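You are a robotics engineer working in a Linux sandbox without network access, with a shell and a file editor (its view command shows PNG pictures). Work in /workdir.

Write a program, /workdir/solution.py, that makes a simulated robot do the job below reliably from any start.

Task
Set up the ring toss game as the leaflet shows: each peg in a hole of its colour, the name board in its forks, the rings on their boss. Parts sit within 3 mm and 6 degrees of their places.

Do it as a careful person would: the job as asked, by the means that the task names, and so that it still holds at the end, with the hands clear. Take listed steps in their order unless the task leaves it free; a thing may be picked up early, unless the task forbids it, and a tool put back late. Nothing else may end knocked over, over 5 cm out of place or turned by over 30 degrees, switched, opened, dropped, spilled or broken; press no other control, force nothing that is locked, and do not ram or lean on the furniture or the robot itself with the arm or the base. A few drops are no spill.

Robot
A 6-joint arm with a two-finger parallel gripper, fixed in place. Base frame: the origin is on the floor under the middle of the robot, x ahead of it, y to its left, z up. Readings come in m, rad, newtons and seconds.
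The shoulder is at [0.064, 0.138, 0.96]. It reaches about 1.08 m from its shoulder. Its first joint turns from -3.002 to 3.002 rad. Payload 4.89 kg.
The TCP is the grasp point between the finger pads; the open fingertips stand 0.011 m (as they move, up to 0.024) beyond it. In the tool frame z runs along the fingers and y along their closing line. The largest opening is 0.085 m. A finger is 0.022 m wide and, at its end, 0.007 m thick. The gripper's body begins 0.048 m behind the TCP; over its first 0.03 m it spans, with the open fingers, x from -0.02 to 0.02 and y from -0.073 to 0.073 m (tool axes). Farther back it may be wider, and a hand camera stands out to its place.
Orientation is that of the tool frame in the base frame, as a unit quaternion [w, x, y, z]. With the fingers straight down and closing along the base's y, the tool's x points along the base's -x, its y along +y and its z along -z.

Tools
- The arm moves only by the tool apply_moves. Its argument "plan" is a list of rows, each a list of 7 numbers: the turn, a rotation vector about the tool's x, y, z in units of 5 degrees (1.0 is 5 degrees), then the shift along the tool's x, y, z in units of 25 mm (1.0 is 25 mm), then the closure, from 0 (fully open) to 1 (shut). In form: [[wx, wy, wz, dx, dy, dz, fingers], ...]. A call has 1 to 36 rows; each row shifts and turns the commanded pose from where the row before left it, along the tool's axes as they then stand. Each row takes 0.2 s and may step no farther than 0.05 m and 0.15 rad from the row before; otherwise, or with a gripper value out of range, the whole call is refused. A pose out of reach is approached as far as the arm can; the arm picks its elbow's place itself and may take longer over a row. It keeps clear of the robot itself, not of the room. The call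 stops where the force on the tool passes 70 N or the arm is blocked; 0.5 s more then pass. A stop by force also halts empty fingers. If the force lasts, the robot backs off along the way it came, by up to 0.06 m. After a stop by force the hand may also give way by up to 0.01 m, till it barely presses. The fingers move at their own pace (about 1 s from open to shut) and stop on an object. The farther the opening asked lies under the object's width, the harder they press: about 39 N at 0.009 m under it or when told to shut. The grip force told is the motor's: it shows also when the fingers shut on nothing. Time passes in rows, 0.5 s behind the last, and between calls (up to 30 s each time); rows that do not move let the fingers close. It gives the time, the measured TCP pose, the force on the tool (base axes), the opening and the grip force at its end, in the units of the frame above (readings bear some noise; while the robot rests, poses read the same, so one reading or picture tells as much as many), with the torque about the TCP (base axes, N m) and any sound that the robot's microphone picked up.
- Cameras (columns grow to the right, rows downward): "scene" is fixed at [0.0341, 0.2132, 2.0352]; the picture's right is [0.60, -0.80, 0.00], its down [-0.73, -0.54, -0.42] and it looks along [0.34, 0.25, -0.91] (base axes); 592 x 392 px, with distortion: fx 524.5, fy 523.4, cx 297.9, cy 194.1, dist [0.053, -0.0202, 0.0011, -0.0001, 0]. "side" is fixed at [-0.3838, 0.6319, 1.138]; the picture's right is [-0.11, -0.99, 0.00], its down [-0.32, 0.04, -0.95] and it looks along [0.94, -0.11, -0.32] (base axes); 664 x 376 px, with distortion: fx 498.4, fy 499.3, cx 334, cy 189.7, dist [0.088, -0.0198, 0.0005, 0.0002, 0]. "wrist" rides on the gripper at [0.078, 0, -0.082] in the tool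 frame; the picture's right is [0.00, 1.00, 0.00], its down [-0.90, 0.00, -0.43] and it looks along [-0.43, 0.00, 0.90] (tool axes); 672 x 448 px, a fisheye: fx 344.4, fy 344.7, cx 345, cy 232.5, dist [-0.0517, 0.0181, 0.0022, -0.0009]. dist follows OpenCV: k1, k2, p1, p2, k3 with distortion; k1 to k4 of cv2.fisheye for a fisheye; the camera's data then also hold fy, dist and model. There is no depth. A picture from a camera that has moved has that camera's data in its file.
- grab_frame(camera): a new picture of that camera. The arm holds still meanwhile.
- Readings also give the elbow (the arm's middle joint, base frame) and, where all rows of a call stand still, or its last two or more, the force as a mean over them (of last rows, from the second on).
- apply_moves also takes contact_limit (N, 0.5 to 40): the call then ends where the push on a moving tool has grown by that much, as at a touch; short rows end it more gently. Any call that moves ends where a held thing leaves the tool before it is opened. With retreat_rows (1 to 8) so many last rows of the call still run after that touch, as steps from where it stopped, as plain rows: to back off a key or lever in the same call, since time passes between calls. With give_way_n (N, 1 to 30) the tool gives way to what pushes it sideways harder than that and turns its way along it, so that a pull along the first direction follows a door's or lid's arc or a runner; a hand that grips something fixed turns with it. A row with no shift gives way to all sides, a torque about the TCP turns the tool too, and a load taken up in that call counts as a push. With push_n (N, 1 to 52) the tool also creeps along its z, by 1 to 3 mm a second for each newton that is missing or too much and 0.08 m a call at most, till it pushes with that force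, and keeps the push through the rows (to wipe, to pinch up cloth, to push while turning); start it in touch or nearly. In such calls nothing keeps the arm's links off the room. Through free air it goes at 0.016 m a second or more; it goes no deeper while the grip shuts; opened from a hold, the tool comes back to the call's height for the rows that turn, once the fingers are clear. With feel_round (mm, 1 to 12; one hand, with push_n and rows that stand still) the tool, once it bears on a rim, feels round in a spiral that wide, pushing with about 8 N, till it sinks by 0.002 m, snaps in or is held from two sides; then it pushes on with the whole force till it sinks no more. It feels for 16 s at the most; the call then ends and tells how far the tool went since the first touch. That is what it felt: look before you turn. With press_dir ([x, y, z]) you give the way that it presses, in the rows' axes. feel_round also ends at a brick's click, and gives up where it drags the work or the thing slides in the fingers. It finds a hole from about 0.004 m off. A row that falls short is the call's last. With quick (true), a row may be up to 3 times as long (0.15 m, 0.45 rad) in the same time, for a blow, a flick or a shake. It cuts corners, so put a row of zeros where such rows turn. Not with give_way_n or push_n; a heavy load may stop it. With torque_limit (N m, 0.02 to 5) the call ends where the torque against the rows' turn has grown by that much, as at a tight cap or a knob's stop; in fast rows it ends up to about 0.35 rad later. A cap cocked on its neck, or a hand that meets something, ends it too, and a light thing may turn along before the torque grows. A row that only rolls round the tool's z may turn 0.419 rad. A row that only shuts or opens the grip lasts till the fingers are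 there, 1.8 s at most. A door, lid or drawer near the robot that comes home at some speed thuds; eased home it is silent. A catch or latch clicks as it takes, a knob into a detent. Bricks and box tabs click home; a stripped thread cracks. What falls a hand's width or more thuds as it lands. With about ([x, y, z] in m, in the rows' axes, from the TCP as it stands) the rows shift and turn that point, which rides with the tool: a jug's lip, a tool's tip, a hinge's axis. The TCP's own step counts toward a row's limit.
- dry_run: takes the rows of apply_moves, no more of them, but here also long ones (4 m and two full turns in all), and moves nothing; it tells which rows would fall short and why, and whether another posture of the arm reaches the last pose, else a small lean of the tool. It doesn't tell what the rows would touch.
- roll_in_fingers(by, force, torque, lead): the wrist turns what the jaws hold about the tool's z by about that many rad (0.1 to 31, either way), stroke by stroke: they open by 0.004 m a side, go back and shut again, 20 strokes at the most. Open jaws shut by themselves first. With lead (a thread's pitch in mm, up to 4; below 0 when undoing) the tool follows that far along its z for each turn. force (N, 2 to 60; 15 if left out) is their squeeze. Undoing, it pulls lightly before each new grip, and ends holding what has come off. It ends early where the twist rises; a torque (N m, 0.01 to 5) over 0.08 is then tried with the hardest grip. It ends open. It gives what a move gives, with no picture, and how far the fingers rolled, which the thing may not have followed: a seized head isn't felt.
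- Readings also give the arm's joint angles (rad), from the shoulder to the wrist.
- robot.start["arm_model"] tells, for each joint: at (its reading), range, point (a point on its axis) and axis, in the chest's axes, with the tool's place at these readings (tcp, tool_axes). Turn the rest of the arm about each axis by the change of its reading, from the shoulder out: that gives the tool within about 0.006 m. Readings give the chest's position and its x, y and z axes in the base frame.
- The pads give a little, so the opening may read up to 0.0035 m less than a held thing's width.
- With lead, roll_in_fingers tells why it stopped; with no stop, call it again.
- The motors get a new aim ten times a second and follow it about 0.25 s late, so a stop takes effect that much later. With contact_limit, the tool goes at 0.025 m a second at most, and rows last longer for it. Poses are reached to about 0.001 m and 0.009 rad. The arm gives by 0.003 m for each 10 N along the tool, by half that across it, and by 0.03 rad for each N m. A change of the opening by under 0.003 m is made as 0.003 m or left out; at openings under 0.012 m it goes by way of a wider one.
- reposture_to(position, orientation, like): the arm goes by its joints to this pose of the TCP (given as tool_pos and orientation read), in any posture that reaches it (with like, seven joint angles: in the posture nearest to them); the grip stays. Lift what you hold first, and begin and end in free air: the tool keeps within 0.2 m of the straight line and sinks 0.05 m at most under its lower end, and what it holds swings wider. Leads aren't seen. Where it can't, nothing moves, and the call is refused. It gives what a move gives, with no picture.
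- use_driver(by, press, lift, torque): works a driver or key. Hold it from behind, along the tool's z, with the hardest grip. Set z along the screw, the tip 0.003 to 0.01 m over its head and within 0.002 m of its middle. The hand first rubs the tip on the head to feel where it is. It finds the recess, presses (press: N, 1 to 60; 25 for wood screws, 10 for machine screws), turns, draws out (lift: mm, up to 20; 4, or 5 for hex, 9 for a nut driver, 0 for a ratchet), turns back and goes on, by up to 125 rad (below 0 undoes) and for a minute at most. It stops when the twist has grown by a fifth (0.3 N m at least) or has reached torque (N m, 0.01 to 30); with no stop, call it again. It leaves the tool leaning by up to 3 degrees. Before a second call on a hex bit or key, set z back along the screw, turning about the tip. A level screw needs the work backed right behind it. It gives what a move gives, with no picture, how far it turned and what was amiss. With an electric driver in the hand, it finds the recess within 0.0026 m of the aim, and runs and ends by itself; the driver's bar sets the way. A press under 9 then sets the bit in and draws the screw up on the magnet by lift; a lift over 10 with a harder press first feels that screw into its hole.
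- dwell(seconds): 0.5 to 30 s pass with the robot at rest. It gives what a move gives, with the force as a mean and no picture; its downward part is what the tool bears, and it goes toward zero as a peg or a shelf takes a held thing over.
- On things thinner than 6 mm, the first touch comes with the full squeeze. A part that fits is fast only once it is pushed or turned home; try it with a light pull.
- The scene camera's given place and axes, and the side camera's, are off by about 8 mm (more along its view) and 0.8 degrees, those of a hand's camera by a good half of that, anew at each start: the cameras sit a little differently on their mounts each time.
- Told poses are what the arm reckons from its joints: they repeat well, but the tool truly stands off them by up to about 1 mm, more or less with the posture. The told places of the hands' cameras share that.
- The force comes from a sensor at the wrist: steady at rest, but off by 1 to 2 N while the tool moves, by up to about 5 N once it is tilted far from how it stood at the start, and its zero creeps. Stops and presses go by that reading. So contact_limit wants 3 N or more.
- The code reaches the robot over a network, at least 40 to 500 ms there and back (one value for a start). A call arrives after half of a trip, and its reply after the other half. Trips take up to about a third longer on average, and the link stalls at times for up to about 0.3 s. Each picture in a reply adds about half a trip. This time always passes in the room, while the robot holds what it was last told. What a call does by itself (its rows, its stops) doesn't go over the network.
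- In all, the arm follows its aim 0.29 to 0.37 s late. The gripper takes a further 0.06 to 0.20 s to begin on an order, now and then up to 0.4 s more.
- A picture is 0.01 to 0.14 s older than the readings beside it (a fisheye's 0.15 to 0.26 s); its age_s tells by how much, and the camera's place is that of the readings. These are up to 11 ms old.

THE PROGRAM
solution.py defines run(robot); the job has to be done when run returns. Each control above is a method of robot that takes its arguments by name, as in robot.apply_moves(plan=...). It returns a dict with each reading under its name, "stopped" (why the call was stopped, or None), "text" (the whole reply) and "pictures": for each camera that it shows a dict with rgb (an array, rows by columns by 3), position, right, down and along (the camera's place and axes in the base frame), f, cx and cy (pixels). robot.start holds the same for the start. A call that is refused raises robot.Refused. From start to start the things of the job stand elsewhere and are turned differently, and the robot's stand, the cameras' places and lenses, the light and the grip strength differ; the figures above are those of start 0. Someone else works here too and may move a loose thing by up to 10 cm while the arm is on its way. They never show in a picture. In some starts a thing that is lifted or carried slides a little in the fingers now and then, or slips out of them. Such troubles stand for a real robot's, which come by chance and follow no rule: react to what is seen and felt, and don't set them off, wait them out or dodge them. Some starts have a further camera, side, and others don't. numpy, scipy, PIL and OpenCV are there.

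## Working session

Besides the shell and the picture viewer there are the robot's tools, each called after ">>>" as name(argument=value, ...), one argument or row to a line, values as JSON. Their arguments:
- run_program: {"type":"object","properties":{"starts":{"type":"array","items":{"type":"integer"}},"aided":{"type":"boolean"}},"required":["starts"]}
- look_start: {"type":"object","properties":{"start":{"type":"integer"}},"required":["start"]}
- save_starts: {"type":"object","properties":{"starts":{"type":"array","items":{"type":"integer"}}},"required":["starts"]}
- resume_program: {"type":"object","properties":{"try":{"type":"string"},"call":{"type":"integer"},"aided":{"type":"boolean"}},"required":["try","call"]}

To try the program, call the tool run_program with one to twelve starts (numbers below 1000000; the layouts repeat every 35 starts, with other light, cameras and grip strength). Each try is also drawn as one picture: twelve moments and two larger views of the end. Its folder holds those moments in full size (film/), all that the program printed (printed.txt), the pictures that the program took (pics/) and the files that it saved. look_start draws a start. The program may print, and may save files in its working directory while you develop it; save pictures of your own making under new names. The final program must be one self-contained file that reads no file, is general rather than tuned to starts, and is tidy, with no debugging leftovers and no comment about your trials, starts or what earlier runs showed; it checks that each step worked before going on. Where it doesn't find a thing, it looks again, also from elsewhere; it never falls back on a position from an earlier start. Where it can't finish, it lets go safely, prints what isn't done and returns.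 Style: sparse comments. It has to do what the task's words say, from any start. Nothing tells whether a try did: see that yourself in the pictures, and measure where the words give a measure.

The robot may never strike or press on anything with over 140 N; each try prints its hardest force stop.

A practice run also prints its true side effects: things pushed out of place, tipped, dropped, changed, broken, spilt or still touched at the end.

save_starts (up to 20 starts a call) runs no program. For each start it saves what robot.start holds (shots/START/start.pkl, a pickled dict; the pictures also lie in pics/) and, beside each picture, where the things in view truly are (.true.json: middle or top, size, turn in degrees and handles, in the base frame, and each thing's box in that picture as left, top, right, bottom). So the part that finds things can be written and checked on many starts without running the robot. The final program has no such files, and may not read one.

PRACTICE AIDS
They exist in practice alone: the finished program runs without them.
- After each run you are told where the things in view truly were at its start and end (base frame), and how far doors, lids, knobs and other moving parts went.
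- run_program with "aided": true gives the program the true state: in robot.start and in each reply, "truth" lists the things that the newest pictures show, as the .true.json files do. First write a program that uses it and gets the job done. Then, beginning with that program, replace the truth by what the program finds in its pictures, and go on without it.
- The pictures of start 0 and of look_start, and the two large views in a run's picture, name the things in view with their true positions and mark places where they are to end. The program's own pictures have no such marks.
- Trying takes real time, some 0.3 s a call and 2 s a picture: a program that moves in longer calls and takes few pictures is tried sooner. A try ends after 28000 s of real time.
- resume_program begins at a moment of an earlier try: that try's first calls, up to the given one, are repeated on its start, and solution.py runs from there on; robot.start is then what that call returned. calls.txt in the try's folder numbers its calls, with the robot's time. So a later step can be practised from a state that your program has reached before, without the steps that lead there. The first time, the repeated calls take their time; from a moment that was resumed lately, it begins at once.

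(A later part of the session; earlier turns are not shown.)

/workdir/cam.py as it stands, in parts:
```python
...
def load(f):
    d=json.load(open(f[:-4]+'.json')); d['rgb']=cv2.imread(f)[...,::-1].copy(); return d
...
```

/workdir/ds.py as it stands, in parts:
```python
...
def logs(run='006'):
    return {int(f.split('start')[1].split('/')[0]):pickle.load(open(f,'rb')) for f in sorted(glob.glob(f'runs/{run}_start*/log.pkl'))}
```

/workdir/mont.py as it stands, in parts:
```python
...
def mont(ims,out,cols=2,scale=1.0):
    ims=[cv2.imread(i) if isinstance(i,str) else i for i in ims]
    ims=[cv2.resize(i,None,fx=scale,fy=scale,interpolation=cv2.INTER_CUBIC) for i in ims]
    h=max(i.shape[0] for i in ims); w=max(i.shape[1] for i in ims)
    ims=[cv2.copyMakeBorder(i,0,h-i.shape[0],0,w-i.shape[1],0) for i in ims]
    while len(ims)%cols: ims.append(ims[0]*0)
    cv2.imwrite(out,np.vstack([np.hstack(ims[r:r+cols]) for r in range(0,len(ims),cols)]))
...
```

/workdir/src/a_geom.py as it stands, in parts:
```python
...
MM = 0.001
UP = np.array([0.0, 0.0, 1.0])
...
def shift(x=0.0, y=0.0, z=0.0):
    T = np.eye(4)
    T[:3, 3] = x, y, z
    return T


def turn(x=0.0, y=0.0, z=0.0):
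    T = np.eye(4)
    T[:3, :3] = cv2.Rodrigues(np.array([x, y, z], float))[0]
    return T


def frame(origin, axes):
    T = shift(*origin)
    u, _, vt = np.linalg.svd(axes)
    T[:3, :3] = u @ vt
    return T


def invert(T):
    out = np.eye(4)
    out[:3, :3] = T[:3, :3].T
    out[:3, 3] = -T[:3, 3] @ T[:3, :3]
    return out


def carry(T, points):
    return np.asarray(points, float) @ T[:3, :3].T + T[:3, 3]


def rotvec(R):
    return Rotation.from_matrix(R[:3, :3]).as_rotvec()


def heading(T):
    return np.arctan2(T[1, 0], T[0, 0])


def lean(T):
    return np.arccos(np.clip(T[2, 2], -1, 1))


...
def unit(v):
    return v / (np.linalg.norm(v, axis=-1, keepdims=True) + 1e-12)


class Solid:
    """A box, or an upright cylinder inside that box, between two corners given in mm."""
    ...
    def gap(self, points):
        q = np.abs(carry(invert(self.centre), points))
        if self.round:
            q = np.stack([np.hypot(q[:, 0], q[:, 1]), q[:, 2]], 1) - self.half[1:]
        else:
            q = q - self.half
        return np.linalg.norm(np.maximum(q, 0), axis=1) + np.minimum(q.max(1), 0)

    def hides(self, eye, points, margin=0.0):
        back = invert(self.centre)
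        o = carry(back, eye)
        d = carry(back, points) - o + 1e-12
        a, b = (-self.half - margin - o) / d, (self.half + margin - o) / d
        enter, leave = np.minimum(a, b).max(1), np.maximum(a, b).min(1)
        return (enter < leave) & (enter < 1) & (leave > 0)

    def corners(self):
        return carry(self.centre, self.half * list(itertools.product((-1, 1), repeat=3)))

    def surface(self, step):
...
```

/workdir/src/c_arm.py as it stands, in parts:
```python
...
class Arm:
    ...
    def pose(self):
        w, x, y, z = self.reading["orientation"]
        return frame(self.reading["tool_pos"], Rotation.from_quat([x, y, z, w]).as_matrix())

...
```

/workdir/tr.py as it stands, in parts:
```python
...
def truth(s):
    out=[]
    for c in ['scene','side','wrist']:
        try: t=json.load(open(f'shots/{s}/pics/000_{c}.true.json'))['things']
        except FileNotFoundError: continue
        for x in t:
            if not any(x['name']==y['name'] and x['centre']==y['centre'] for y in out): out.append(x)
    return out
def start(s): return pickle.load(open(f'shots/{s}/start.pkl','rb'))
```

View /workdir/v/a.png

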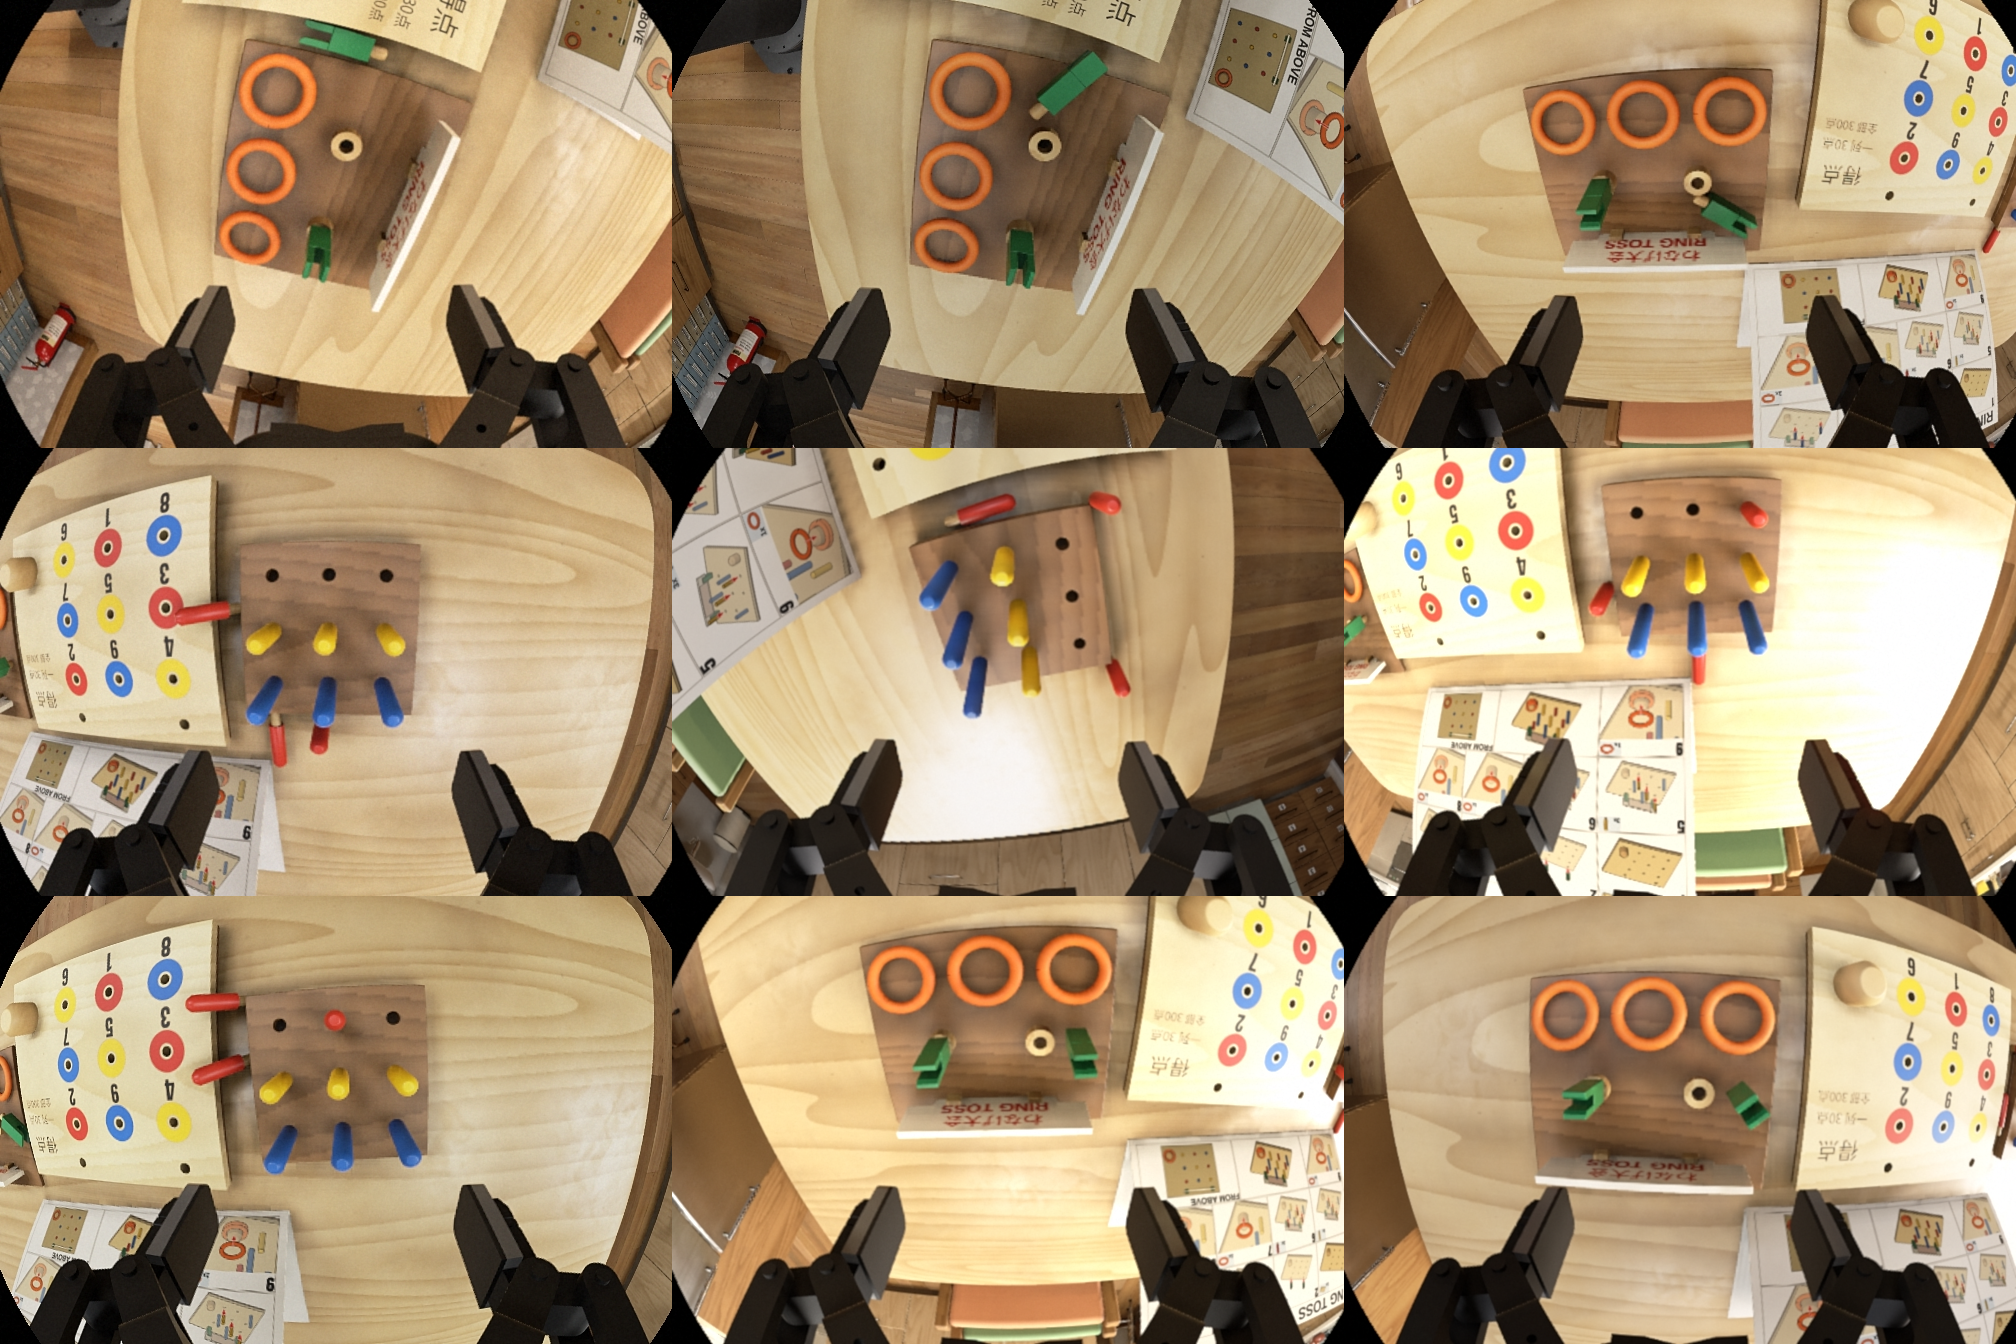

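```bash
cd /workdir; cat > src/b1_model.py <<'E'
# ---------------------------------------------------------------- the game's parts (mm)

def circle(radius, z=0.0, x=0.0, y=0.0, count=24):
    a = np.arange(count) * 2 * np.pi / count
    return np.c_[x + radius * np.cos(a), y + radius * np.sin(a), np.full(count, z)] * MM


class Shape:
    """A kind of thing: solids for collisions, and coloured convex pieces for its outline."""

    def __init__(self, name, solids, pieces, core=(), girth=0.0):
        self.name, self.solids, self.pieces = name, solids, pieces
        self.colour = pieces[0][0]
        self.core, self.girth = np.array(core, float) * MM, girth * MM
        self.skin = np.vstack([s.surface(4 * MM if len(core) else 0.05) for s in solids])

    def at(self, T):
        return [s.at(T) for s in self.solids]


TENON = 14 * MM
BOARD_TOP = 24 * MM
HOLES = [(("yellow", "blue", "red")[(col - row) % 3], -110 + 75 * col, 62 - 72 * row)
         for row in range(3) for col in range(3)]
FORK_HOLES = [(-115, 112), (45, 112)]
BOSS = (120, -82)
SLOT_FLOOR = 51.5


def peg_shape(colour, length):
    body = np.vstack([circle(8, 14), circle(8, length - 5), circle(7, length - 2), circle(4.8, length)])
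    solids = [Solid((-8, -8, 14), (8, 8, length), True), Solid((-5, -5, 0), (5, 5, 14), True)]
    core = [(0, 0, z) for z in ((14 + length) / 2, *np.linspace(20, length - 7, 4))]
    shape = Shape(colour + " peg", solids, [(colour, body)], core, 8)
    shape.length = length * MM
    return shape


def fork_shape():
    stem = Solid((-10, -11, 14), (10, 11, SLOT_FLOOR))
    prongs = [Solid((-10, -11, SLOT_FLOOR - 1), (10, -4.5, 75)), Solid((-10, 4.5, SLOT_FLOOR - 1), (10, 11, 75))]
    solids = [Solid((-10, -11, 14), (10, 11, 75)), Solid((-5, -5, 0), (5, 5, 14), True)]
    core = [(0, 0, z) for z in (40, 21, 30, 50, 58)]
    shape = Shape("fork post", solids, [("green", s.corners()) for s in [stem, *prongs]], core, 10)
    shape.length = 75 * MM
    return shape


def sign_shape():
    solids = [Solid((-100, -4, 12), (100, 4, 60)), Solid((-69, -4, 0), (69, 4, 13))]
    core = [(0, 0, 36)] + [(x, 0, z) for x in (-92, -72, 72, 92) for z in (22, 54)]
    return Shape("name board", solids, [("white", s.corners()) for s in solids], core, 4)


def ring_shape():
    body = np.vstack([circle(29.5 + 6 * np.cos(a), 6 + 6 * np.sin(a), count=40) for a in np.linspace(-1.2, 1.2, 7)])
    return Shape("ring", [Solid((-35.5, -35.5, 0), (35.5, 35.5, 12), True)], [("orange", body)],
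                 circle(29.5, 6, count=10) / MM, 6)


def leaflet_shape():
    sheet = Solid((-210, 0, 0), (210, 2, 297), pose=turn(x=-np.pi / 6))
    return Shape("leaflet", [sheet, Solid((-210, 0, 0), (210, 180, 2))], [("white", sheet.corners())])


def slab_shape(name, solid, *others):
    return Shape(name, [solid, *others], [("brown", solid.corners())])


PEGS = {colour: peg_shape(colour, length) for colour, length in (("blue", 94), ("yellow", 79), ("red", 64))}
FORK, SIGN, RING, LEAFLET = fork_shape(), sign_shape(), ring_shape(), leaflet_shape()
BOARD = Shape("board",
              [Solid((-160, -135, 0), (160, 135, 24)),
               Solid((BOSS[0] - 22, BOSS[1] - 22, 24), (BOSS[0] + 22, BOSS[1] + 22, 68), True)],
              [(colour, circle(21, 24, x, y, 40)) for colour, x, y in HOLES])
RACK = slab_shape("rack", Solid((-80, -80, 0), (80, 80, 22)))
TRAY = slab_shape("tray", Solid((-123, -113, 0), (123, 110, 8)),
                  *[Solid((x - 13, -13, 8), (x + 13, 13, 22), True) for x in (-50, 50)],
                  *[Solid((x - 9, 63, 8), (x + 9, 87, 18)) for x in (-45, 45)])


# ---------------------------------------------------------------- the hand (tool frame)

LENS = np.array([0.078, 0.0, -0.082])


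def finger_reach(opening):
    """How far the fingertips stand beyond the TCP."""
    return np.sqrt(0.057 ** 2 - (opening / 2 - 0.005) ** 2) - 0.0325


def finger_solids(opening):
    h, tip = opening / 2 / MM, finger_reach(opening) / MM
    wide = max(h + 33, 52)
    one = [((-11, h, tip - 10), (11, h + 7.5, tip)), ((-11, h, tip - 38), (11, h + 11.5, tip - 10)),
           ((-18, h, -50), (18, h + 34, tip - 38)), ((-14, h, -62), (14, wide, -36))]
    return [Solid(low, high, pose=turn(z=a)) for a in (0, np.pi) for low, high in one]


HAND_BODY = [Solid((-20, -73, -90), (20, 73, -48)), Solid((-42, -42, -150), (42, 42, -62), True),
             Solid((35, -22, -125), (104, 22, -66))]


E
cat > src/b2_view.py <<'E'
# ---------------------------------------------------------------- pictures

def ramp(x, a, b):
    return np.clip((x - a) / (b - a), 0, 1)


# hue from, hue to (degrees), least saturation, the channel mix that is high on this colour
PAINTS = {"red": (-20, 11, 0.45, (1, -1, 0)), "orange": (14, 36, 0.60, (1, -0.3, -0.7)),
          "yellow": (38, 68, 0.58, (0.3, 0.7, -1)), "green": (95, 175, 0.33, (-1, 1, 0)),
          "blue": (195, 250, 0.30, (-1, 0, 1))}


class View:
    def __init__(self, picture, mount=None, hand=()):
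        self.rgb = np.asarray(picture["rgb"], np.float32)
        self.told = frame(picture["position"], np.c_[picture["right"], picture["down"], picture["along"]])
        self.focal = np.array([picture["f"], picture.get("fy", picture["f"])])
        self.middle = np.array([picture["cx"], picture["cy"]])
        self.k = np.r_[picture.get("dist", ()), np.zeros(5)]
        self.fisheye = picture.get("model") == "fisheye"
        self.hand = list(hand)
        self.maps = {}
        self.remount(np.eye(4) if mount is None else mount)

    def remount(self, mount):
        self.pose = self.told @ mount
        self.eye = self.pose[:3, 3]

    def project(self, points):
        q, k = (points - self.eye) @ self.pose[:3, :3], self.k
        r = np.hypot(q[..., 0], q[..., 1]) + 1e-12
        if self.fisheye:
            t = np.minimum(np.arctan2(r, q[..., 2]), 1.5)
            s = t * t
            xy = q[..., :2] * (t * (1 + s * (k[0] + s * (k[1] + s * (k[2] + s * k[3])))) / r)[..., None]
        else:
            depth = np.maximum(q[..., 2], r / 1.2)
            x, y = q[..., 0] / depth, q[..., 1] / depth
            s = x * x + y * y
            g = 1 + s * (k[0] + s * (k[1] + s * k[4]))
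            xy = np.stack([x * g + 2 * k[2] * x * y + k[3] * (s + 2 * x * x),
                           y * g + k[2] * (s + 2 * y * y) + 2 * k[3] * x * y], -1)
        return xy * self.focal + self.middle

    def rays(self, pixels):
        xy = (np.asarray(pixels, float) - self.middle) / self.focal
        if self.fisheye:
            xy = cv2.fisheye.undistortPoints(xy[:, None], np.eye(3), self.k[:4])
        else:
            xy = cv2.undistortPoints(xy[:, None], np.eye(3), self.k[:5])
        return unit(np.c_[xy[:, 0], np.ones(len(xy))]) @ self.pose[:3, :3].T

    def inside(self, pixels, border=4):
        height, width = self.rgb.shape[:2]
        u, v = pixels[..., 0], pixels[..., 1]
        ok = (u > border) & (v > border) & (u < width - 1 - border) & (v < height - 1 - border)
        return ok & (np.linalg.norm((pixels - self.middle) / self.focal, axis=-1) < 0.93)

    def sees(self, points, others=(), margin=0.0):
        ok = self.inside(self.project(points))
        for solids, extra in ((self.hand, 1.5 * MM), (others, margin)):
            for solid in solids:
                ok[ok] = ~solid.hides(self.eye, points[ok], extra)
        return ok

    @staticmethod
    def sample(image, pixels):
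        flat = pixels.reshape(-1, 2).astype(np.float32)
        if not len(flat):
            return np.zeros(pixels.shape[:-1] + image.shape[2:])
        padded = np.vstack([flat, np.zeros((-len(flat) % 512, 2), np.float32)]).reshape(-1, 512, 2)
        out = cv2.remap(image, padded, None, cv2.INTER_LINEAR).reshape((-1,) + image.shape[2:])
        return out[:len(flat)].reshape(pixels.shape[:-1] + image.shape[2:])

    def map(self, kind, colour=None):
        if (kind, colour) not in self.maps:
            self.maps[kind, colour] = getattr(self, "make_" + kind)(colour).astype(np.float32)
        return self.maps[kind, colour]

    def make_hsv(self, _):
        return cv2.cvtColor(cv2.GaussianBlur(self.rgb, (0, 0), 0.7) / 255, cv2.COLOR_RGB2HSV)

    def make_paint(self, colour):
        """From 0 to 1, how surely each pixel has this colour."""
        hue, saturation, value = cv2.split(self.map("hsv"))
        low, high, least, _ = PAINTS[colour]
        hue = (hue + 60) % 360 - 60
        return (ramp(hue, low - 3, low + 3) * ramp(hue, high + 3, high - 3)
                * ramp(saturation, least - 0.07, least + 0.07) * ramp(value, 0.06, 0.12))

    def make_contrast(self, colour):
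        return cv2.GaussianBlur(self.rgb @ np.array(PAINTS[colour][3], np.float32), (0, 0), 0.6)

    def make_depth(self, colour):
        """How many pixels deep each pixel lies in a patch of this colour."""
        mask = cv2.morphologyEx((self.map("paint", colour) > 0.5).astype(np.uint8), cv2.MORPH_CLOSE, np.ones((3, 3)))
        return cv2.distanceTransform(mask, cv2.DIST_L2, 5)

    def make_painted(self, _):
        return cv2.dilate(np.max([self.map("paint", colour) for colour in PAINTS], 0), np.ones((3, 3)))


E
cat > src/b3_fit.py <<'E'
# ---------------------------------------------------------------- fitting outlines

def outline(view, shape, T, spacing):
    """Points on the shape's outline (own frame), their outward normals in the picture, and their colours."""
    hulls = []
    for _, vertices in shape.pieces:
        pixels = view.project(carry(T, vertices))
        order = cv2.convexHull(pixels.astype(np.float32), returnPoints=False)[:, 0]
        hulls.append((vertices[order], pixels[order]))
    points, normals, colours = [], [], []
    for (colour, _), (vertices, pixels) in zip(shape.pieces, hulls):
        run = np.r_[0, np.cumsum(np.linalg.norm(np.roll(pixels, -1, 0) - pixels, axis=1))]
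        at = np.arange(spacing / 2, run[-1], spacing)
        i = np.searchsorted(run, at) - 1
        along = np.roll(vertices, -1, 0)[i] - vertices[i]
        p = vertices[i] + along * ((at - run[i]) / (run[i + 1] - run[i]))[:, None]
        uv = view.project(carry(T, p))
        tangent = unit(view.project(carry(T, p + 1e-4 * unit(along))) - uv)
        n = np.c_[tangent[:, 1], -tangent[:, 0]]
        keep = np.ones(len(p), bool)
        for _, other in hulls:
            if other is not pixels and shape is not BOARD:
                side = unit(np.roll(other, -1, 0) - other)
                offset = (uv + 2 * n)[:, None] - other
                keep &= (offset[..., 0] * side[:, 1] - offset[..., 1] * side[:, 0]).max(1) > 0
        points.append(p[keep])
        normals.append(n[keep])
        colours += [colour] * keep.sum()
    return np.vstack(points), np.vstack(normals), np.array(colours)


def edge_strength(view, colour, line):
    """Along each line of half-pixel steps, how strongly the colour ends there."""
    level = view.sample(view.map("contrast", colour), line)
    paint = view.sample(view.map("paint", colour), line)
    drop = level[:, 4:-6] - level[:, 6:-4]
    within, beyond = np.maximum(paint[:, :-10], paint[:, 2:-8]), np.minimum(paint[:, 10:], paint[:, 8:-2])
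    return drop, drop * (within > 0.4) * (beyond < 0.6) * (drop > 3)


class Edges:
    """The colour edges that one view shows near a shape's outline."""

    def __init__(self, view, shape, T, reach, others=(), spacing=3.0):
        self.view = view
        points, normals, colours = outline(view, shape, T, spacing)
        seen = view.sees(carry(T, points), others)
        points, normals, colours = points[seen], normals[seen], colours[seen]
        pixels = view.project(carry(T, points))
        steps = np.arange(-reach - 3, reach + 3.1, 0.5)
        offsets = np.full(len(points), np.nan)
        for colour in set(colours):
            rows = np.flatnonzero(colours == colour)
            drop, strength = edge_strength(view, colour, pixels[rows, None] + steps[:, None] * normals[rows, None])
            peak = (drop[:, 1:-1] >= drop[:, :-2]) & (drop[:, 1:-1] > drop[:, 2:])
            rating = strength[:, 1:-1] * peak / (1 + (steps[6:-6] / reach) ** 2)
            best, row = rating.argmax(1), np.arange(len(rows))
            a, b, c = (drop[row, best + i] for i in range(3))
            fine = 0.25 * (a - c) / np.minimum(a - 2 * b + c, -1e-6)
            offsets[rows] = np.where(rating[row, best] > 0, steps[6 + best] + fine, np.nan)
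        found = np.isfinite(offsets)
        self.expected = len(points)
        self.points, self.normals, self.offsets = points[found], normals[found], offsets[found]
        self.pixels = pixels[found] + self.offsets[:, None] * self.normals

    def misses(self, T):
        return ((self.view.project(carry(T, self.points)) - self.pixels) * self.normals).sum(1)


FREE = (0, 1, 2, 3, 4, 5)
UPRIGHT = (0, 1, 2, 5)
SLIDING = (0, 1, 5)


def nudge(T, pivot, motion):
    """T shifted and turned about a point of its own, along the base axes."""
    centre = carry(T, pivot)
    return shift(*centre + motion[:3]) @ turn(*motion[3:]) @ shift(*-centre) @ T


def solve(residuals, count, scale, damping, rounds=6):
    """Robust damped Gauss-Newton from zero."""
    x = np.zeros(count)
    for _ in range(rounds):
        r = residuals(x)
        J = np.stack([(residuals(x + 1e-5 * e) - r) / 1e-5 for e in np.eye(count)], 1)
        w = 1 / (1 + (r / scale) ** 2)
        x -= np.linalg.solve((J.T * w) @ J + np.diag(damping), (J.T * w) @ r + damping * x)
    return x


def fit(views, shape, T, free=FREE, others=(), reaches=(6, 3, 2), stiffness=1.0):
    """Moves the shape till its outline lies on the edges that the views show."""
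    pivot = np.vstack([v for _, v in shape.pieces]).mean(0)
    basis = np.eye(6)[:, list(free)]
    damping = stiffness * np.array([1e5, 1e5, 1e5, 1e2, 1e2, 1e2])[list(free)]
    for reach in reaches:
        found = [e for e in (Edges(v, shape, T, reach, others) for v in views) if len(e.points) > 3]
        if not found:
            break

        def residuals(x):
            moved = nudge(T, pivot, basis @ x)
            return np.concatenate([e.misses(moved) for e in found])

        T = nudge(T, pivot, basis @ solve(residuals, len(free), reach / 3, damping, 3))
    return T


def agreement(views, shape, T, others=(), tolerance=1.2):
    """For each view, how many outline points it should show and how well edges back them."""
    found = [Edges(v, shape, T, 3, others) for v in views]
    backed = [np.exp(-0.5 * (e.offsets / tolerance) ** 2).sum() for e in found]
    return np.array([e.expected for e in found]), np.array(backed)


def quality(views, shape, T, others=(), tolerance=1.2):
    expected, backed = agreement(views, shape, T, others, tolerance)
    return backed.sum() / (expected.sum() + 10)


# ---------------------------------------------------------------- finding the board

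def search_board(view, heights, around, span):
    """The board's pose that best matches the coloured discs, and about how many of them it matches."""
    cell = 5 * MM
    axis = np.arange(-span, span, cell)
    r = np.hypot(*np.mgrid[-7:8, -7:8]) * cell / MM
    disc, halo = (r > 8) & (r < 19), (r > 26) & (r < 34)
    kernel = (disc / disc.sum() - halo / halo.sum()).astype(np.float32)
    best = (0.0, None)
    for z in heights:
        grid = np.stack(np.meshgrid(around[0] + axis, around[1] + axis, [z + BOARD_TOP]), -1)[:, :, 0]
        pixels = view.project(grid)
        maps = {c: np.pad(np.maximum(cv2.filter2D(view.sample(view.map("paint", c), pixels), -1, kernel), 0), 32)
                for c in PEGS}
        if sum(m.max() for m in maps.values()) * 3 < best[0]:
            continue
        for yaw in np.radians(np.arange(0, 360, 3)):
            cells = np.rint(carry(turn(z=yaw), [(x, y, 0) for _, x, y in HOLES]) * MM / cell).astype(int) + 32
            total = sum(maps[c][v:v + len(axis), u:u + len(axis)] for (c, _, _), (u, v, _) in zip(HOLES, cells))
            v, u = np.unravel_index(total.argmax(), total.shape)
            if total[v, u] > best[0]:
                best = (total[v, u], shift(*grid[v, u, :2], z) @ turn(z=yaw))
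    return best


def calibrate(sightings, board):
    """The wrist camera's error of place and the board's pose, from the discs' edges in several views."""
    def unpack(x):
        return shift(*x[:3]) @ turn(*x[3:6]), nudge(board, np.zeros(3), np.r_[x[6:9], 0, 0, x[9]])

    def residuals(x):
        mount, T = unpack(x)
        for edges in sightings:
            edges.view.remount(mount)
        return np.concatenate([edges.misses(T) + x[10] for edges in sightings])

    x = solve(residuals, 11, 3.0, np.r_[[1e4] * 3, [1e4] * 3, [1.0] * 5], 10)
    return (*unpack(x), np.percentile(np.abs(residuals(x)), 85))


E
cat > build.sh <<'E'
cat src/a_geom.py src/b*.py src/c*.py > core.py
E
sh build.sh; cat > t1.py <<'E'
from core import *; from ds import *; from tr import *; import time, pickle
np.set_printoptions(precision=4,suppress=True,linewidth=150)
L=logs(); cal={}
for s,log in L.items():
    t=time.time()
    b=[x for x in log[0][4] if 'toss' in x['name']][0]; B=shift(*b['centre'][:2],0.72)@turn(z=np.radians(b['yaw']))
    V=[View(p,None,[f.at(T) for f in finger_solids(w)]) for _,p,T,w,_ in log]
    S=[]
    for v in V[:6]:
        sc,T=search_board(v,[0.72],B[:2,3],0.2); T=fit([v],BOARD,T,FREE,reaches=(10,5,2),stiffness=0.01); S.append(Edges(v,BOARD,T,2)); print('%.1f/%.2f'%(sc,quality([v],BOARD,T)),end=' ')
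    m,T,e=calibrate(S,B); cal[s]=(m,T)
    print('|',s,m[:3,3],rotvec(m),'B',T[:3,3]-B[:3,3],round(np.degrees(heading(T))-b['yaw'],1),'e %.2f'%e,round(time.time()-t,1))
pickle.dump(cal,open('cal.pkl','wb'))
for s in range(35):
    d=start(s); b=[x for x in truth(s) if 'toss' in x['name']][0]; o=[]; t=time.time()
    for c in ('scene','side','wrist'):
        v=View(d['pictures'][c]); h=v.eye[2]-np.geomspace(0.15,1.7,45); h=h[(h>0.55)&(h<0.95)]
        sc,T=search_board(v,h,(0.3,0.3),0.8)
        o.append('%.1f(%d,%d)'%(sc,1000*np.linalg.norm(T[:3,3]-[*b['centre'][:2],0.72]),(np.degrees(heading(T))-b['yaw']+180)%360-180) if T is not None else '-')
    print(s,*o,'%.0fs'%(time.time()-t),end=' | ' if s%2==0 else '\n')
E
python3 t1.py
```

```text
8.0/0.94 7.4/0.93 7.7/0.95 7.7/0.96 7.7/0.95 8.2/0.96 | 1 [ 0.001  -0.0017 -0.0059] [-0.0057  0.012  -0.0065] B [-0.0002 -0.0008  0.0001] -0.6 e 0.32 0.4
7.7/0.96 7.5/0.96 7.5/0.96 7.5/0.97 7.7/0.96 7.6/0.96 | 21 [ 0.0042 -0.0032  0.005 ] [-0.0102 -0.0002  0.0082] B [ 0.0003 -0.0004  0.0006] -0.3 e 0.38 0.4
7.0/0.95 7.2/0.96 7.0/0.96 6.8/0.96 6.9/0.95 7.2/0.96 | 27 [ 0.0022  0.0014 -0.0099] [-0.0001  0.001   0.0059] B [0.0001 0.0001 0.0003] -0.0 e 0.32 0.3
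8.4/0.96 8.5/0.97 8.4/0.96 8.2/0.97 8.5/0.96 8.2/0.97 | 31 [0.0035 0.0022 0.0048] [-0.0035  0.0025  0.0015] B [-0.0003  0.0003  0.0006] 0.0 e 0.34 0.3
7.6/0.95 8.2/0.97 7.7/0.96 8.1/0.97 7.7/0.96 7.9/0.97 | 34 [-0.0023 -0.0011 -0.0017] [ 0.0037  0.0007 -0.0015] B [ 0.0003 -0.001  -0.0001] -0.4 e 0.39 0.3
7.0/0.94 6.8/0.86 6.1/0.87 7.1/0.91 6.2/0.87 7.5/0.96 | 8 [ 0.0019 -0.0012 -0.0032] [-0.0118 -0.0085  0.0016] B [-0.0005 -0.0007 -0.0006] -0.6 e 0.43 0.3
0 7.0(48,0) 6.9(16,0) 6.1(24,0) 2s | 1 2.2(23,1) 1.2(174,21) 7.9(13,-2) 2s
2 5.8(21,-1) 3.8(33,-1) 7.0(11,-1) 2s | 3 5.2(12,0) 4.0(29,0) 6.0(14,0) 3s
4 5.9(23,0) 1.7(306,60) 6.0(2,0) 2s | 5 6.7(20,-1) 3.6(18,-1) 3.9(8,2) 2s
6 7.5(20,-1) 2.5(461,34) 6.3(3,-1) 2s | 7 7.5(18,1) 5.9(12,1) 7.5(11,1) 2s
8 5.4(34,-1) 4.8(16,-1) 2.3(3,2) 2s | 9 5.6(26,-1) 4.7(32,-1) 4.5(10,-1) 2s
10 6.5(41,0) 5.9(16,0) 7.1(5,0) 3s | 11 7.0(19,0) 2.1(187,21) 3.4(11,0) 3s
12 5.1(7,0) 4.4(24,0) 5.9(15,0) 2s | 13 6.6(37,1) 5.6(10,1) 1.5(938,-137) 2s
14 5.2(34,0) 4.2(42,0) 1.8(28,-3) 2s | 15 4.9(23,-1) 5.4(14,-1) 3.7(5,-1) 2s
16 4.0(6,0) 1.9(290,32) 8.0(10,0) 2s | 17 6.6(32,0) 3.3(10,0) 3.3(16,0) 3s
18 5.8(13,-1) 6.2(22,-1) 6.2(12,2) 2s | 19 6.6(32,0) 1.4(172,24) 3.0(3,0) 3s
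20 7.1(18,0) 1.8(395,21) 2.6(8,0) 3s | 21 6.6(14,-1) 2.4(25,-1) 6.2(5,-1) 2s
22 4.3(22,-2) 6.1(14,1) 6.9(7,-2) 2s | 23 6.2(29,0) 6.1(5,0) 8.2(10,0) 2s
24 6.8(8,-1) 1.4(325,-4) 3.6(8,2) 3s | 25 6.7(18,0) 3.0(22,-2) 7.5(8,-2) 2s
26 7.2(6,0) 6.0(2,0) 8.0(13,0) 2s | 27 7.1(14,-1) 1.5(172,20) 2.4(17,-1) 2s
28 6.7(53,-1) 5.5(17,1) 6.4(9,-1) 2s | 29 7.1(22,1) 5.4(30,1) 4.8(9,-2) 2s
30 5.1(14,-2) 1.7(199,24) 4.7(5,1) 2s | 31 4.9(54,0) 1.9(208,26) 7.7(4,0) 2s
32 6.0(23,0) 5.0(13,0) 3.9(5,0) 2s | 33 6.0(19,2) 1.4(221,25) 6.9(25,-1) 2s
34 7.1(36,-1) 2.1(212,25) 4.6(14,-1) 2s | 
```

```bash
cd /workdir; cat > src/b4_find.py <<'E'
# ---------------------------------------------------------------- finding loose parts

def on_disc(view, board, points, colour):
    """Whether each point is seen against one of the board's discs of this colour."""
    if board is None or colour not in PEGS:
        return np.zeros(len(points), bool)
    eye, q = carry(invert(board), view.eye), carry(invert(board), points)
    hit = eye[:2] + (q[:, :2] - eye[:2]) * ((BOARD_TOP - eye[2]) / np.minimum(q[:, 2] - eye[2], -1e-6))[:, None]
    discs = np.array([(x, y) for c, x, y in HOLES if c == colour]) * MM
    return np.linalg.norm(hit[:, None] - discs, axis=2).min(1) < 22.5 * MM


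def solidity(views, shape, points, others, board):
    """From 0 to 1, how well each point fits the inside of such a part in all views."""
    yes, count = np.zeros(len(points)), np.full(len(points), 0.7)
    for view in views:
        pixels = view.project(points)
        radius = shape.girth * view.focal[0] / np.linalg.norm(points - view.eye, axis=1)
        depth = np.minimum(view.sample(view.map("depth", shape.colour), pixels) / (0.8 * radius), 1)
        covered = (depth == 0) & (view.sample(view.map("painted"), pixels) > 0.5)
        tells = view.sees(points, others) & ~covered & ~on_disc(view, board, points, shape.colour)
        yes += tells * depth
        count += tells * np.where(depth > 0, 1, 2)
    return yes / count


def attitudes(shape):
    around = np.radians(np.arange(0, 360, 15))
    if shape is RING:
        return [turn(z=a) @ turn(x=x, y=y) for a in around for x, y in ((0, 0), (0.35, 0), (-0.35, 0), (0, 0.35))]
    if shape is SIGN:
        return [turn(z=a) @ turn(x=x) for a in np.radians(np.arange(0, 360, 5)) for x in (0, -np.pi / 2)]
    return [np.eye(4)] + [turn(z=a) @ turn(y=np.radians(t)) for t in (20, 40, 55, 72, 90) for a in around]


def seeds(views, shape, table, others, board):
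    points = []
    for view in views:
        depth = view.map("depth", shape.colour)
        v, u = np.nonzero((depth > 2) & (depth >= cv2.dilate(depth, np.ones((3, 3))) - 0.6))
        if len(u):
            every = len(u) // 1200 + 1
            rays = view.rays(np.c_[u, v][::every])
            rays = rays[rays[:, 2] < -0.3]
            heights = table + np.arange(shape.girth, 0.115, 3 * MM)
            points.append((view.eye + rays * ((heights[:, None] - view.eye[2]) / rays[:, 2])[..., None]).reshape(-1, 3))
    if not points:
        return np.zeros((0, 3))
    points = np.vstack(points)
    points = points[np.unique(np.rint(points / (3 * MM)), axis=0, return_index=True)[1]]
    rating = solidity(views, shape, points, others, board)
    order = np.argsort(-rating)[:2500]
    return points[order[rating[order] > 0.42]]


def tenon_evidence(views, T, others):
    """How clearly the views show both sides of a tenon where this pose has it."""
    total, count = 0.0, 1.0
    axis = carry(T, [(0, 0, z * MM) for z in (3, 5, 7, 9)])
    for view in views:
        if view.sees(axis, others).all():
            side = np.cross(T[:3, 2], unit(axis[1] - view.eye))
            weight = np.linalg.norm(side) ** 2
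            across = np.array([-8, -7, -3, -2, 2, 3, 7, 8])[:, None] * MM * unit(side)
            grey = np.log(view.sample(view.rgb, view.project(axis[:, None] + across)).mean((0, 2)) + 10)
            out_a, in_a, in_b, out_b = grey.reshape(4, 2).mean(1)
            total += weight * np.clip(min(abs(in_a - out_a), abs(in_b - out_b)) / 0.15, 0, 1)
            count += weight
    return total / count


def slot_evidence(views, T, others):
    """How much darker the fork's slot looks than the faces beside it."""
    faces = [((s, 0, 0), [(10 * s, 0, z) for z in (57, 62, 67)], [(10 * s, 0, z) for z in (35, 40, 45)]) for s in (1, -1)]
    faces.append(((0, 0, 1), [(x, 0, 75) for x in (-3, 0, 3)], [(0, y, 75) for y in (-8.5, 8.5)]))
    total, count = 0.0, 1.0
    for view, (normal, slot, face) in itertools.product(views, faces):
        slot, face = carry(T, np.array(slot) * MM), carry(T, np.array(face) * MM)
        facing = unit(view.eye - slot[1]) @ T[:3, :3] @ normal
        if facing > 0.25 and view.sees(np.vstack([slot, face]), others).all():
            inner, outer = (view.sample(view.rgb, view.project(p))[:, 1].mean() + 5 for p in (slot, face))
            total += facing * np.clip(abs(np.log(outer / inner)) / 0.4, 0, 1)
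            count += facing
    return total / count


def merit(views, shape, T, others):
    value = quality(views, shape, T, others, 0.6)
    if shape is FORK:
        value += 0.15 * slot_evidence(views, T, others)
    if shape not in (RING, SIGN):
        value += 0.1 * tenon_evidence(views, T, others) * (lean(T) > 0.6) + 0.1 * T[2, 2]
    return value


def flipped(shape, T):
    return T @ shift(z=TENON + shape.length) @ turn(x=np.pi)


def level(shape, T):
    """The same pose with a round part's x-axis level, or set upright where it nearly is."""
    pivot = shape.core[0] * (0, 0, 1)
    if lean(T) < 0.06:
        return shift(*carry(T, pivot)) @ turn(z=heading(T)) @ shift(*-pivot)
    if shape in (FORK, SIGN):
        return T
    x = unit(np.cross(UP, T[:3, 2]))
    return frame(T[:3, 3], np.c_[x, np.cross(T[:3, 2], x), T[:3, 2]])


def refine(views, shape, T, others, reaches=(6, 3, 2)):
    T = level(shape, fit(views, shape, T, FREE, others, reaches))
    if lean(T) < 1e-3:
        T = fit(views, shape, T, UPRIGHT, others, (2,))
    return T


def best_variant(views, shape, T, others):
    """Tries the ways round that look alike from afar."""
    ways = [T]
    if shape not in (RING, SIGN):
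        ways += [flipped(shape, T)] * bool(lean(T) > 0.6)
    if shape is FORK:
        ways = [way @ turn(z=a) for way in ways for a in np.radians((0, 45, 90, 135))]
    ways = [refine(views, shape, way, others) for way in ways]
    return max(ways, key=lambda way: merit(views, shape, way, others))


def fill(views, shape, T, others):
    """How much of the part's inside has its colour in the views."""
    points = carry(T, shape.core)
    values = np.concatenate([v.sample(v.map("paint", shape.colour), v.project(points[v.sees(points, others)]))
                             for v in views])
    return values.sum() / (len(values) + 1)


def find(views, shape, table, others=(), board=None, limit=3, known=()):
    """Poses of the parts of this shape that the views show, apart from the known ones."""
    points = seeds(views, shape, table, others, board)
    turns = attitudes(shape)
    arms = np.array([carry(R, shape.core - shape.core[0]) for R in turns])
    cores = points[:, None, None] + arms
    cells, index = np.unique(np.rint(cores.reshape(-1, 3) / (2 * MM)).astype(np.int64) @ (1, 1 << 20, 1 << 40),
                             return_index=True, return_inverse=True)[1:]
    values = solidity(views, shape, cores.reshape(-1, 3)[cells], others, board)[index].reshape(cores.shape[:3])
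    rating = (values.mean(2) + values.min(2, initial=1)) / 2 * (cores[..., 2].min(2, initial=9) > table + 2 * MM)
    found = []

    def rule_out(T):
        taken = np.min([s.gap(cores.reshape(-1, 3)) for s in shape.at(T)], 0).reshape(cores.shape[:3]) < 3 * MM
        rating[taken.mean(2) > 0.5] = 0

    for T in known:
        rule_out(T)
    for _ in range(limit + 8):
        if len(found) == limit or rating.max(initial=0) < 0.3:
            break
        i, j = np.unravel_index(rating.argmax(), rating.shape)
        guess = shift(*points[i]) @ turns[j] @ shift(*-shape.core[0])
        near = sorted(views, key=lambda v: np.linalg.norm(v.eye - points[i]) + (not v.sees(points[i:i + 1])[0]))[:5]
        T = best_variant(near, shape, guess, others)
        expected, backed = agreement(near, shape, T, others)
        good = (backed.sum() > 0.5 * expected.sum() and (backed > np.maximum(0.4 * expected, 10)).sum() > 1
                and fill(near, shape, T, others) > 0.55 and carry(T, shape.skin)[:, 2].min() > table - 5 * MM)
        middle = carry(T, shape.core.mean(0))
        if good and all(np.linalg.norm(carry(K, shape.core.mean(0)) - middle) > 10 * MM for K in [*known, *found]):
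            found.append(T)
            rule_out(T)
        rating[(np.linalg.norm(cores - cores[i, j], axis=3).max(2) < 12 * MM)] = 0
    return found


E
sh build.sh; cat > t2.py <<'E'
from core import *; from ds import *; import time, pickle, sys
np.set_printoptions(precision=1,suppress=True,linewidth=150)
L=logs(); cal=pickle.load(open('cal.pkl','rb'))
def views(s): return [View(p,cal[s][0],[f.at(T) for f in finger_solids(w)]) for _,p,T,w,_ in L[s]]
def tru(s):
    o=[]
    for e in L[s]:
        for x in e[4]:
            if not any(x['name']==y['name'] and x['centre']==y['centre'] for y in o): o.append(x)
    return o
if __name__=='__main__':
  for s in L:
    V=views(s); B=cal[s][1]; TT=tru(s); print('start',s)
    for sh,name,n,vs in [(PEGS['blue'],'blue',3,V[6:10]),(PEGS['yellow'],'yellow',3,V[6:10]),(PEGS['red'],'red',3,V[6:10]),(FORK,'green',2,V[10:]),(RING,'orange',3,V[10:])]:
        t=time.time(); oth=BOARD.at(B); F=find(vs,sh,B[2,3],oth,B,n); o=''
        for T in F:
            c=carry(T,[0,0,getattr(sh,'length',0.012)/2]); x=min([x for x in TT if name in x['name']],key=lambda x:np.linalg.norm(c-x['centre']))
            o+=' %s t%d/%d q%.2f'%((c-x['centre'])*1000,round(np.degrees(lean(T))),x['tilt'],quality(vs,sh,T,oth))
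            if lean(T)>0.6 and sh is not RING:
                U=refine(vs,sh,flipped(sh,T),oth); o+=' (dq%.2f dt%.2f)'%(quality(vs,sh,T,oth,0.6)-quality(vs,sh,U,oth,0.6),tenon_evidence(vs,T,oth)-tenon_evidence(vs,U,oth))
            if sh is FORK: 
                U=refine(vs,sh,T@turn(z=np.pi/2),oth); o+=' yaw%.0f(dq%.2f ds%.2f)'%((np.degrees(heading(T))-x['yaw']+90)%180-90,quality(vs,sh,T,oth,0.6)-quality(vs,sh,U,oth,0.6),slot_evidence(vs,T,oth)-slot_evidence(vs,U,oth))
        print(' ',name[:3],len(F),'%.0fs'%(time.time()-t),o)
E
python3 t2.py
```

```text
start 1
  blu 3 2s  [ 0.7  0.1 -1.3] t0/0 q0.87 [-0.1 -0.4 -1. ] t0/0 q0.86 [ 0.3 -0.4 -1.7] t0/0 q0.81
  yel 3 1s  [ 0.5 -0.7 -0.2] t0/0 q0.79 [ 0.2 -0.1 -0.4] t0/0 q0.79 [-0.3  0.4 -0.5] t0/0 q0.69
  red 3 1s  [-0.4 -0.3 -0.8] t0/0 q0.85 [ 0.9 -0.  -0.1] t83/90 q0.65 (dq-0.04 dt0.18) [-0.3  0.6 -2. ] t0/0 q0.76
  gre 2 1s  [ 0.4 -0.7 -1.5] t0/0 q0.59 yaw1(dq0.05 ds0.22) [ 0.8  0.4 -1.8] t0/0 q0.55 yaw-1(dq0.19 ds0.55)
  ora 1 4s  [ 0.2 -0.4  0.3] t0/0 q0.91
start 21
  blu 3 2s  [ 0.7 -0.7 -0. ] t0/0 q0.88 [ 0.8 -0.2  0.3] t0/0 q0.88 [ 1.5 -0.3 -0.2] t0/0 q0.85
  yel 3 1s  [ 0.3 -0.3  0.5] t0/0 q0.86 [ 1.2 -0.   0.8] t0/0 q0.86 [ 1.  -0.5  0.4] t0/0 q0.84
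  red 2 1s  [-1.9  1.5  0.2] t18/54 q0.58 [ 0.8 -0.5 -0.9] t0/0 q0.68
  gre 2 1s  [ 0.7 -0.6  0.2] t0/0 q0.64 yaw1(dq0.16 ds0.27) [ 0.7  0.1 -0.2] t0/0 q0.68 yaw-0(dq0.23 ds0.23)
  ora 3 3s  [ 0.8 -0.6  0.9] t0/0 q0.92 [0.2 0.3 1. ] t0/0 q0.93 [ 0.4 -0.6  0.7] t0/0 q0.90
start 27
  blu 3 2s  [ 1.   0.5 -1. ] t0/0 q0.84 [ 1.1  0.3 -1.2] t0/0 q0.80 [ 1.   0.7 -0.8] t0/0 q0.90
  yel 3 1s  [ 0.2  0.5 -0.5] t0/0 q0.75 [ 0.2  0.3 -0. ] t0/0 q0.78 [ 0.1  0.8 -0.4] t0/0 q0.79
  red 3 1s  [ 0.3  0.7 -0.2] t48/53 q0.86 (dq0.07 dt0.14) [ 0.7  0.4 -1.1] t0/0 q0.84 [ 0.3  0.2 -0.3] t93/90 q0.78 (dq0.04 dt0.76)
  gre 1 2s  [ 0.6  0.2 -0.4] t90/90 q0.73 (dq0.08 dt0.60) yaw-55(dq0.10 ds0.68)
  ora 3 4s  [0.9 0.2 0.3] t0/0 q0.95 [0.7 0.4 0.1] t0/0 q0.95 [ 0.5  0.6 -0.1] t0/0 q0.94
start 31
  blu 3 2s  [ 0.  -0.2 -0.5] t0/0 q0.89 [-0.4  0.4 -0.6] t0/0 q0.90 [-0.4  0.  -0.4] t0/0 q0.89
  yel 3 1s  [ 0.1  0.  -0. ] t0/0 q0.89 [-0.8 -0.4  0.4] t0/0 q0.87 [-0.4  0.4 -0.2] t0/0 q0.88
  red 3 1s  [-0.6  0.1  1.3] t42/48 q0.88 (dq0.05 dt0.31) [-0.7  0.4  0.6] t38/44 q0.88 (dq0.04 dt0.45) [-0.5  0.3  0.2] t0/0 q0.86
  gre 2 3s  [-1.2 14.7  1.3] t91/90 q0.68 (dq0.06 dt-0.48) yaw0(dq0.19 ds0.15) [-0.4 -0.   0.1] t0/0 q0.63 yaw2(dq0.19 ds0.34)
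  ora 3 3s  [-0.4 -0.4  1. ] t0/0 q0.90 [-0.3  0.3  1.1] t0/0 q0.92 [-0.5 -0.   0.8] t0/0 q0.92
start 34
  blu 3 2s  [ 1.1 -0.6 -1.7] t0/0 q0.87 [ 1.   0.3 -1.8] t0/0 q0.86 [ 1.  -0.4 -1.3] t0/0 q0.88
  yel 3 1s  [5.8 2.4 0.7] t13/0 q0.51 [ 2.1  5.7 -1.1] t11/0 q0.49 [ 0.3 -0.7 -1.4] t0/0 q0.77
  red 3 1s  [ 0.6 -0.  -1.1] t0/0 q0.86 [ 0.7 -0.5 -0.7] t0/0 q0.85 [ 9.3  6.4 -0.7] t79/90 q0.55 (dq-0.07 dt0.10)
  gre 0 3s 
  ora 3 4s  [-0.3 -0.7  0.2] t0/0 q0.91 [-0.5 -0.4  0.2] t0/0 q0.92 [ 0.4 -1.1  0.3] t0/0 q0.92
start 8
  blu 3 1s  [-0.3 -0.4 -2.6] t0/0 q0.81 [ 0.4  0.2 -3.1] t0/0 q0.75 [-0.2 -1.1 -2.1] t0/0 q0.81
  yel 3 1s  [-0.7 -0.2 -1.3] t0/0 q0.79 [ 0.1 -0.5 -1.3] t0/0 q0.78 [-0.2  0.1 -1.4] t0/0 q0.65
  red 3 1s  [ 0.1 -0.1 -0.6] t0/0 q0.77 [-0.7 -0.6 -2.6] t0/0 q0.69 [ 0.2  0.2 -1.1] t96/90 q0.58 (dq0.02 dt0.15)
  gre 0 2s 
  ora 1 5s  [-1.5  0.3 -0.4] t0/0 q0.93
```

```bash
cd /workdir; cat > viz.py <<'E'
from core import *
def crop(v,P,half=45,k=4,shape=None,T=None,others=(),paint=None,reach=3):
    c=np.rint(v.project(np.array(P))).astype(int); 
    src=v.rgb[...,::-1] if paint is None else np.dstack([v.map('paint',paint)*255]*3)
    M=np.array([[k,0,-(c[0]-half)*k],[0,k,-(c[1]-half)*k]],float)
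    im=cv2.warpAffine(np.clip(src,0,255).astype(np.uint8),M,(2*half*k,2*half*k),flags=cv2.INTER_CUBIC)
    f=lambda uv:tuple(int(x) for x in np.rint((uv-c+half)*k))
    if T is not None:
        p,n,_=outline(v,shape,T,3); W=carry(T,p); ok=v.sees(W,others)
        for uv,o in zip(v.project(W),ok): cv2.circle(im,f(uv),1,(255,255,255) if o else (0,0,0),-1)
        for uv in Edges(v,shape,T,reach,others).pixels: cv2.circle(im,f(uv),1,(255,0,255),-1)
    return im
def classes(v):
    o=v.rgb[...,::-1]*0.35
    for c,b in dict(red=(0,0,255),orange=(0,140,255),yellow=(0,255,255),green=(0,255,0),blue=(255,60,0)).items():
        a=v.map('paint',c)[...,None]; o=o*(1-a)+a*np.array(b)
    return o.astype(np.uint8)
E
python3 -c "
from t2 import *; from viz import *; from mont import mont
r=[]
def tp(s,name,k):
    x=[x for x in tru(s) if name in x['name']][k]; return x,shift(*x['centre'][:2],x['foot_top_z'][0])@turn(z=np.radians(x['yaw']))
for s,k in ((34,1),(8,0)):
    V=views(s); x,T=tp(s,'green',k); print(x['centre']); r+=[crop(v,x['centre'],40,3,FORK,T) for v in V[10:]]
V=views(34); x,T=tp(34,'yellow',0); r+=[crop(v,x['centre'],40,3,PEGS['yellow'],T) for v in V[6:10]]
V=views(1); x,T=tp(1,'orange',0); r+=[crop(v,x['centre'],60,2,RING,T) for v in V[10:]]
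mont(r,'v/x.png',8)
mont([classes(views(s)[i]) for s,i in ((34,8),(8,11),(1,12))],'v/y.png',3,0.95); mont(['v/x.png','v/y.png'],'v/a.png',1)
"
```

```text
[0.65, 0.34, 0.766]
[0.587, 0.396, 0.765]
```

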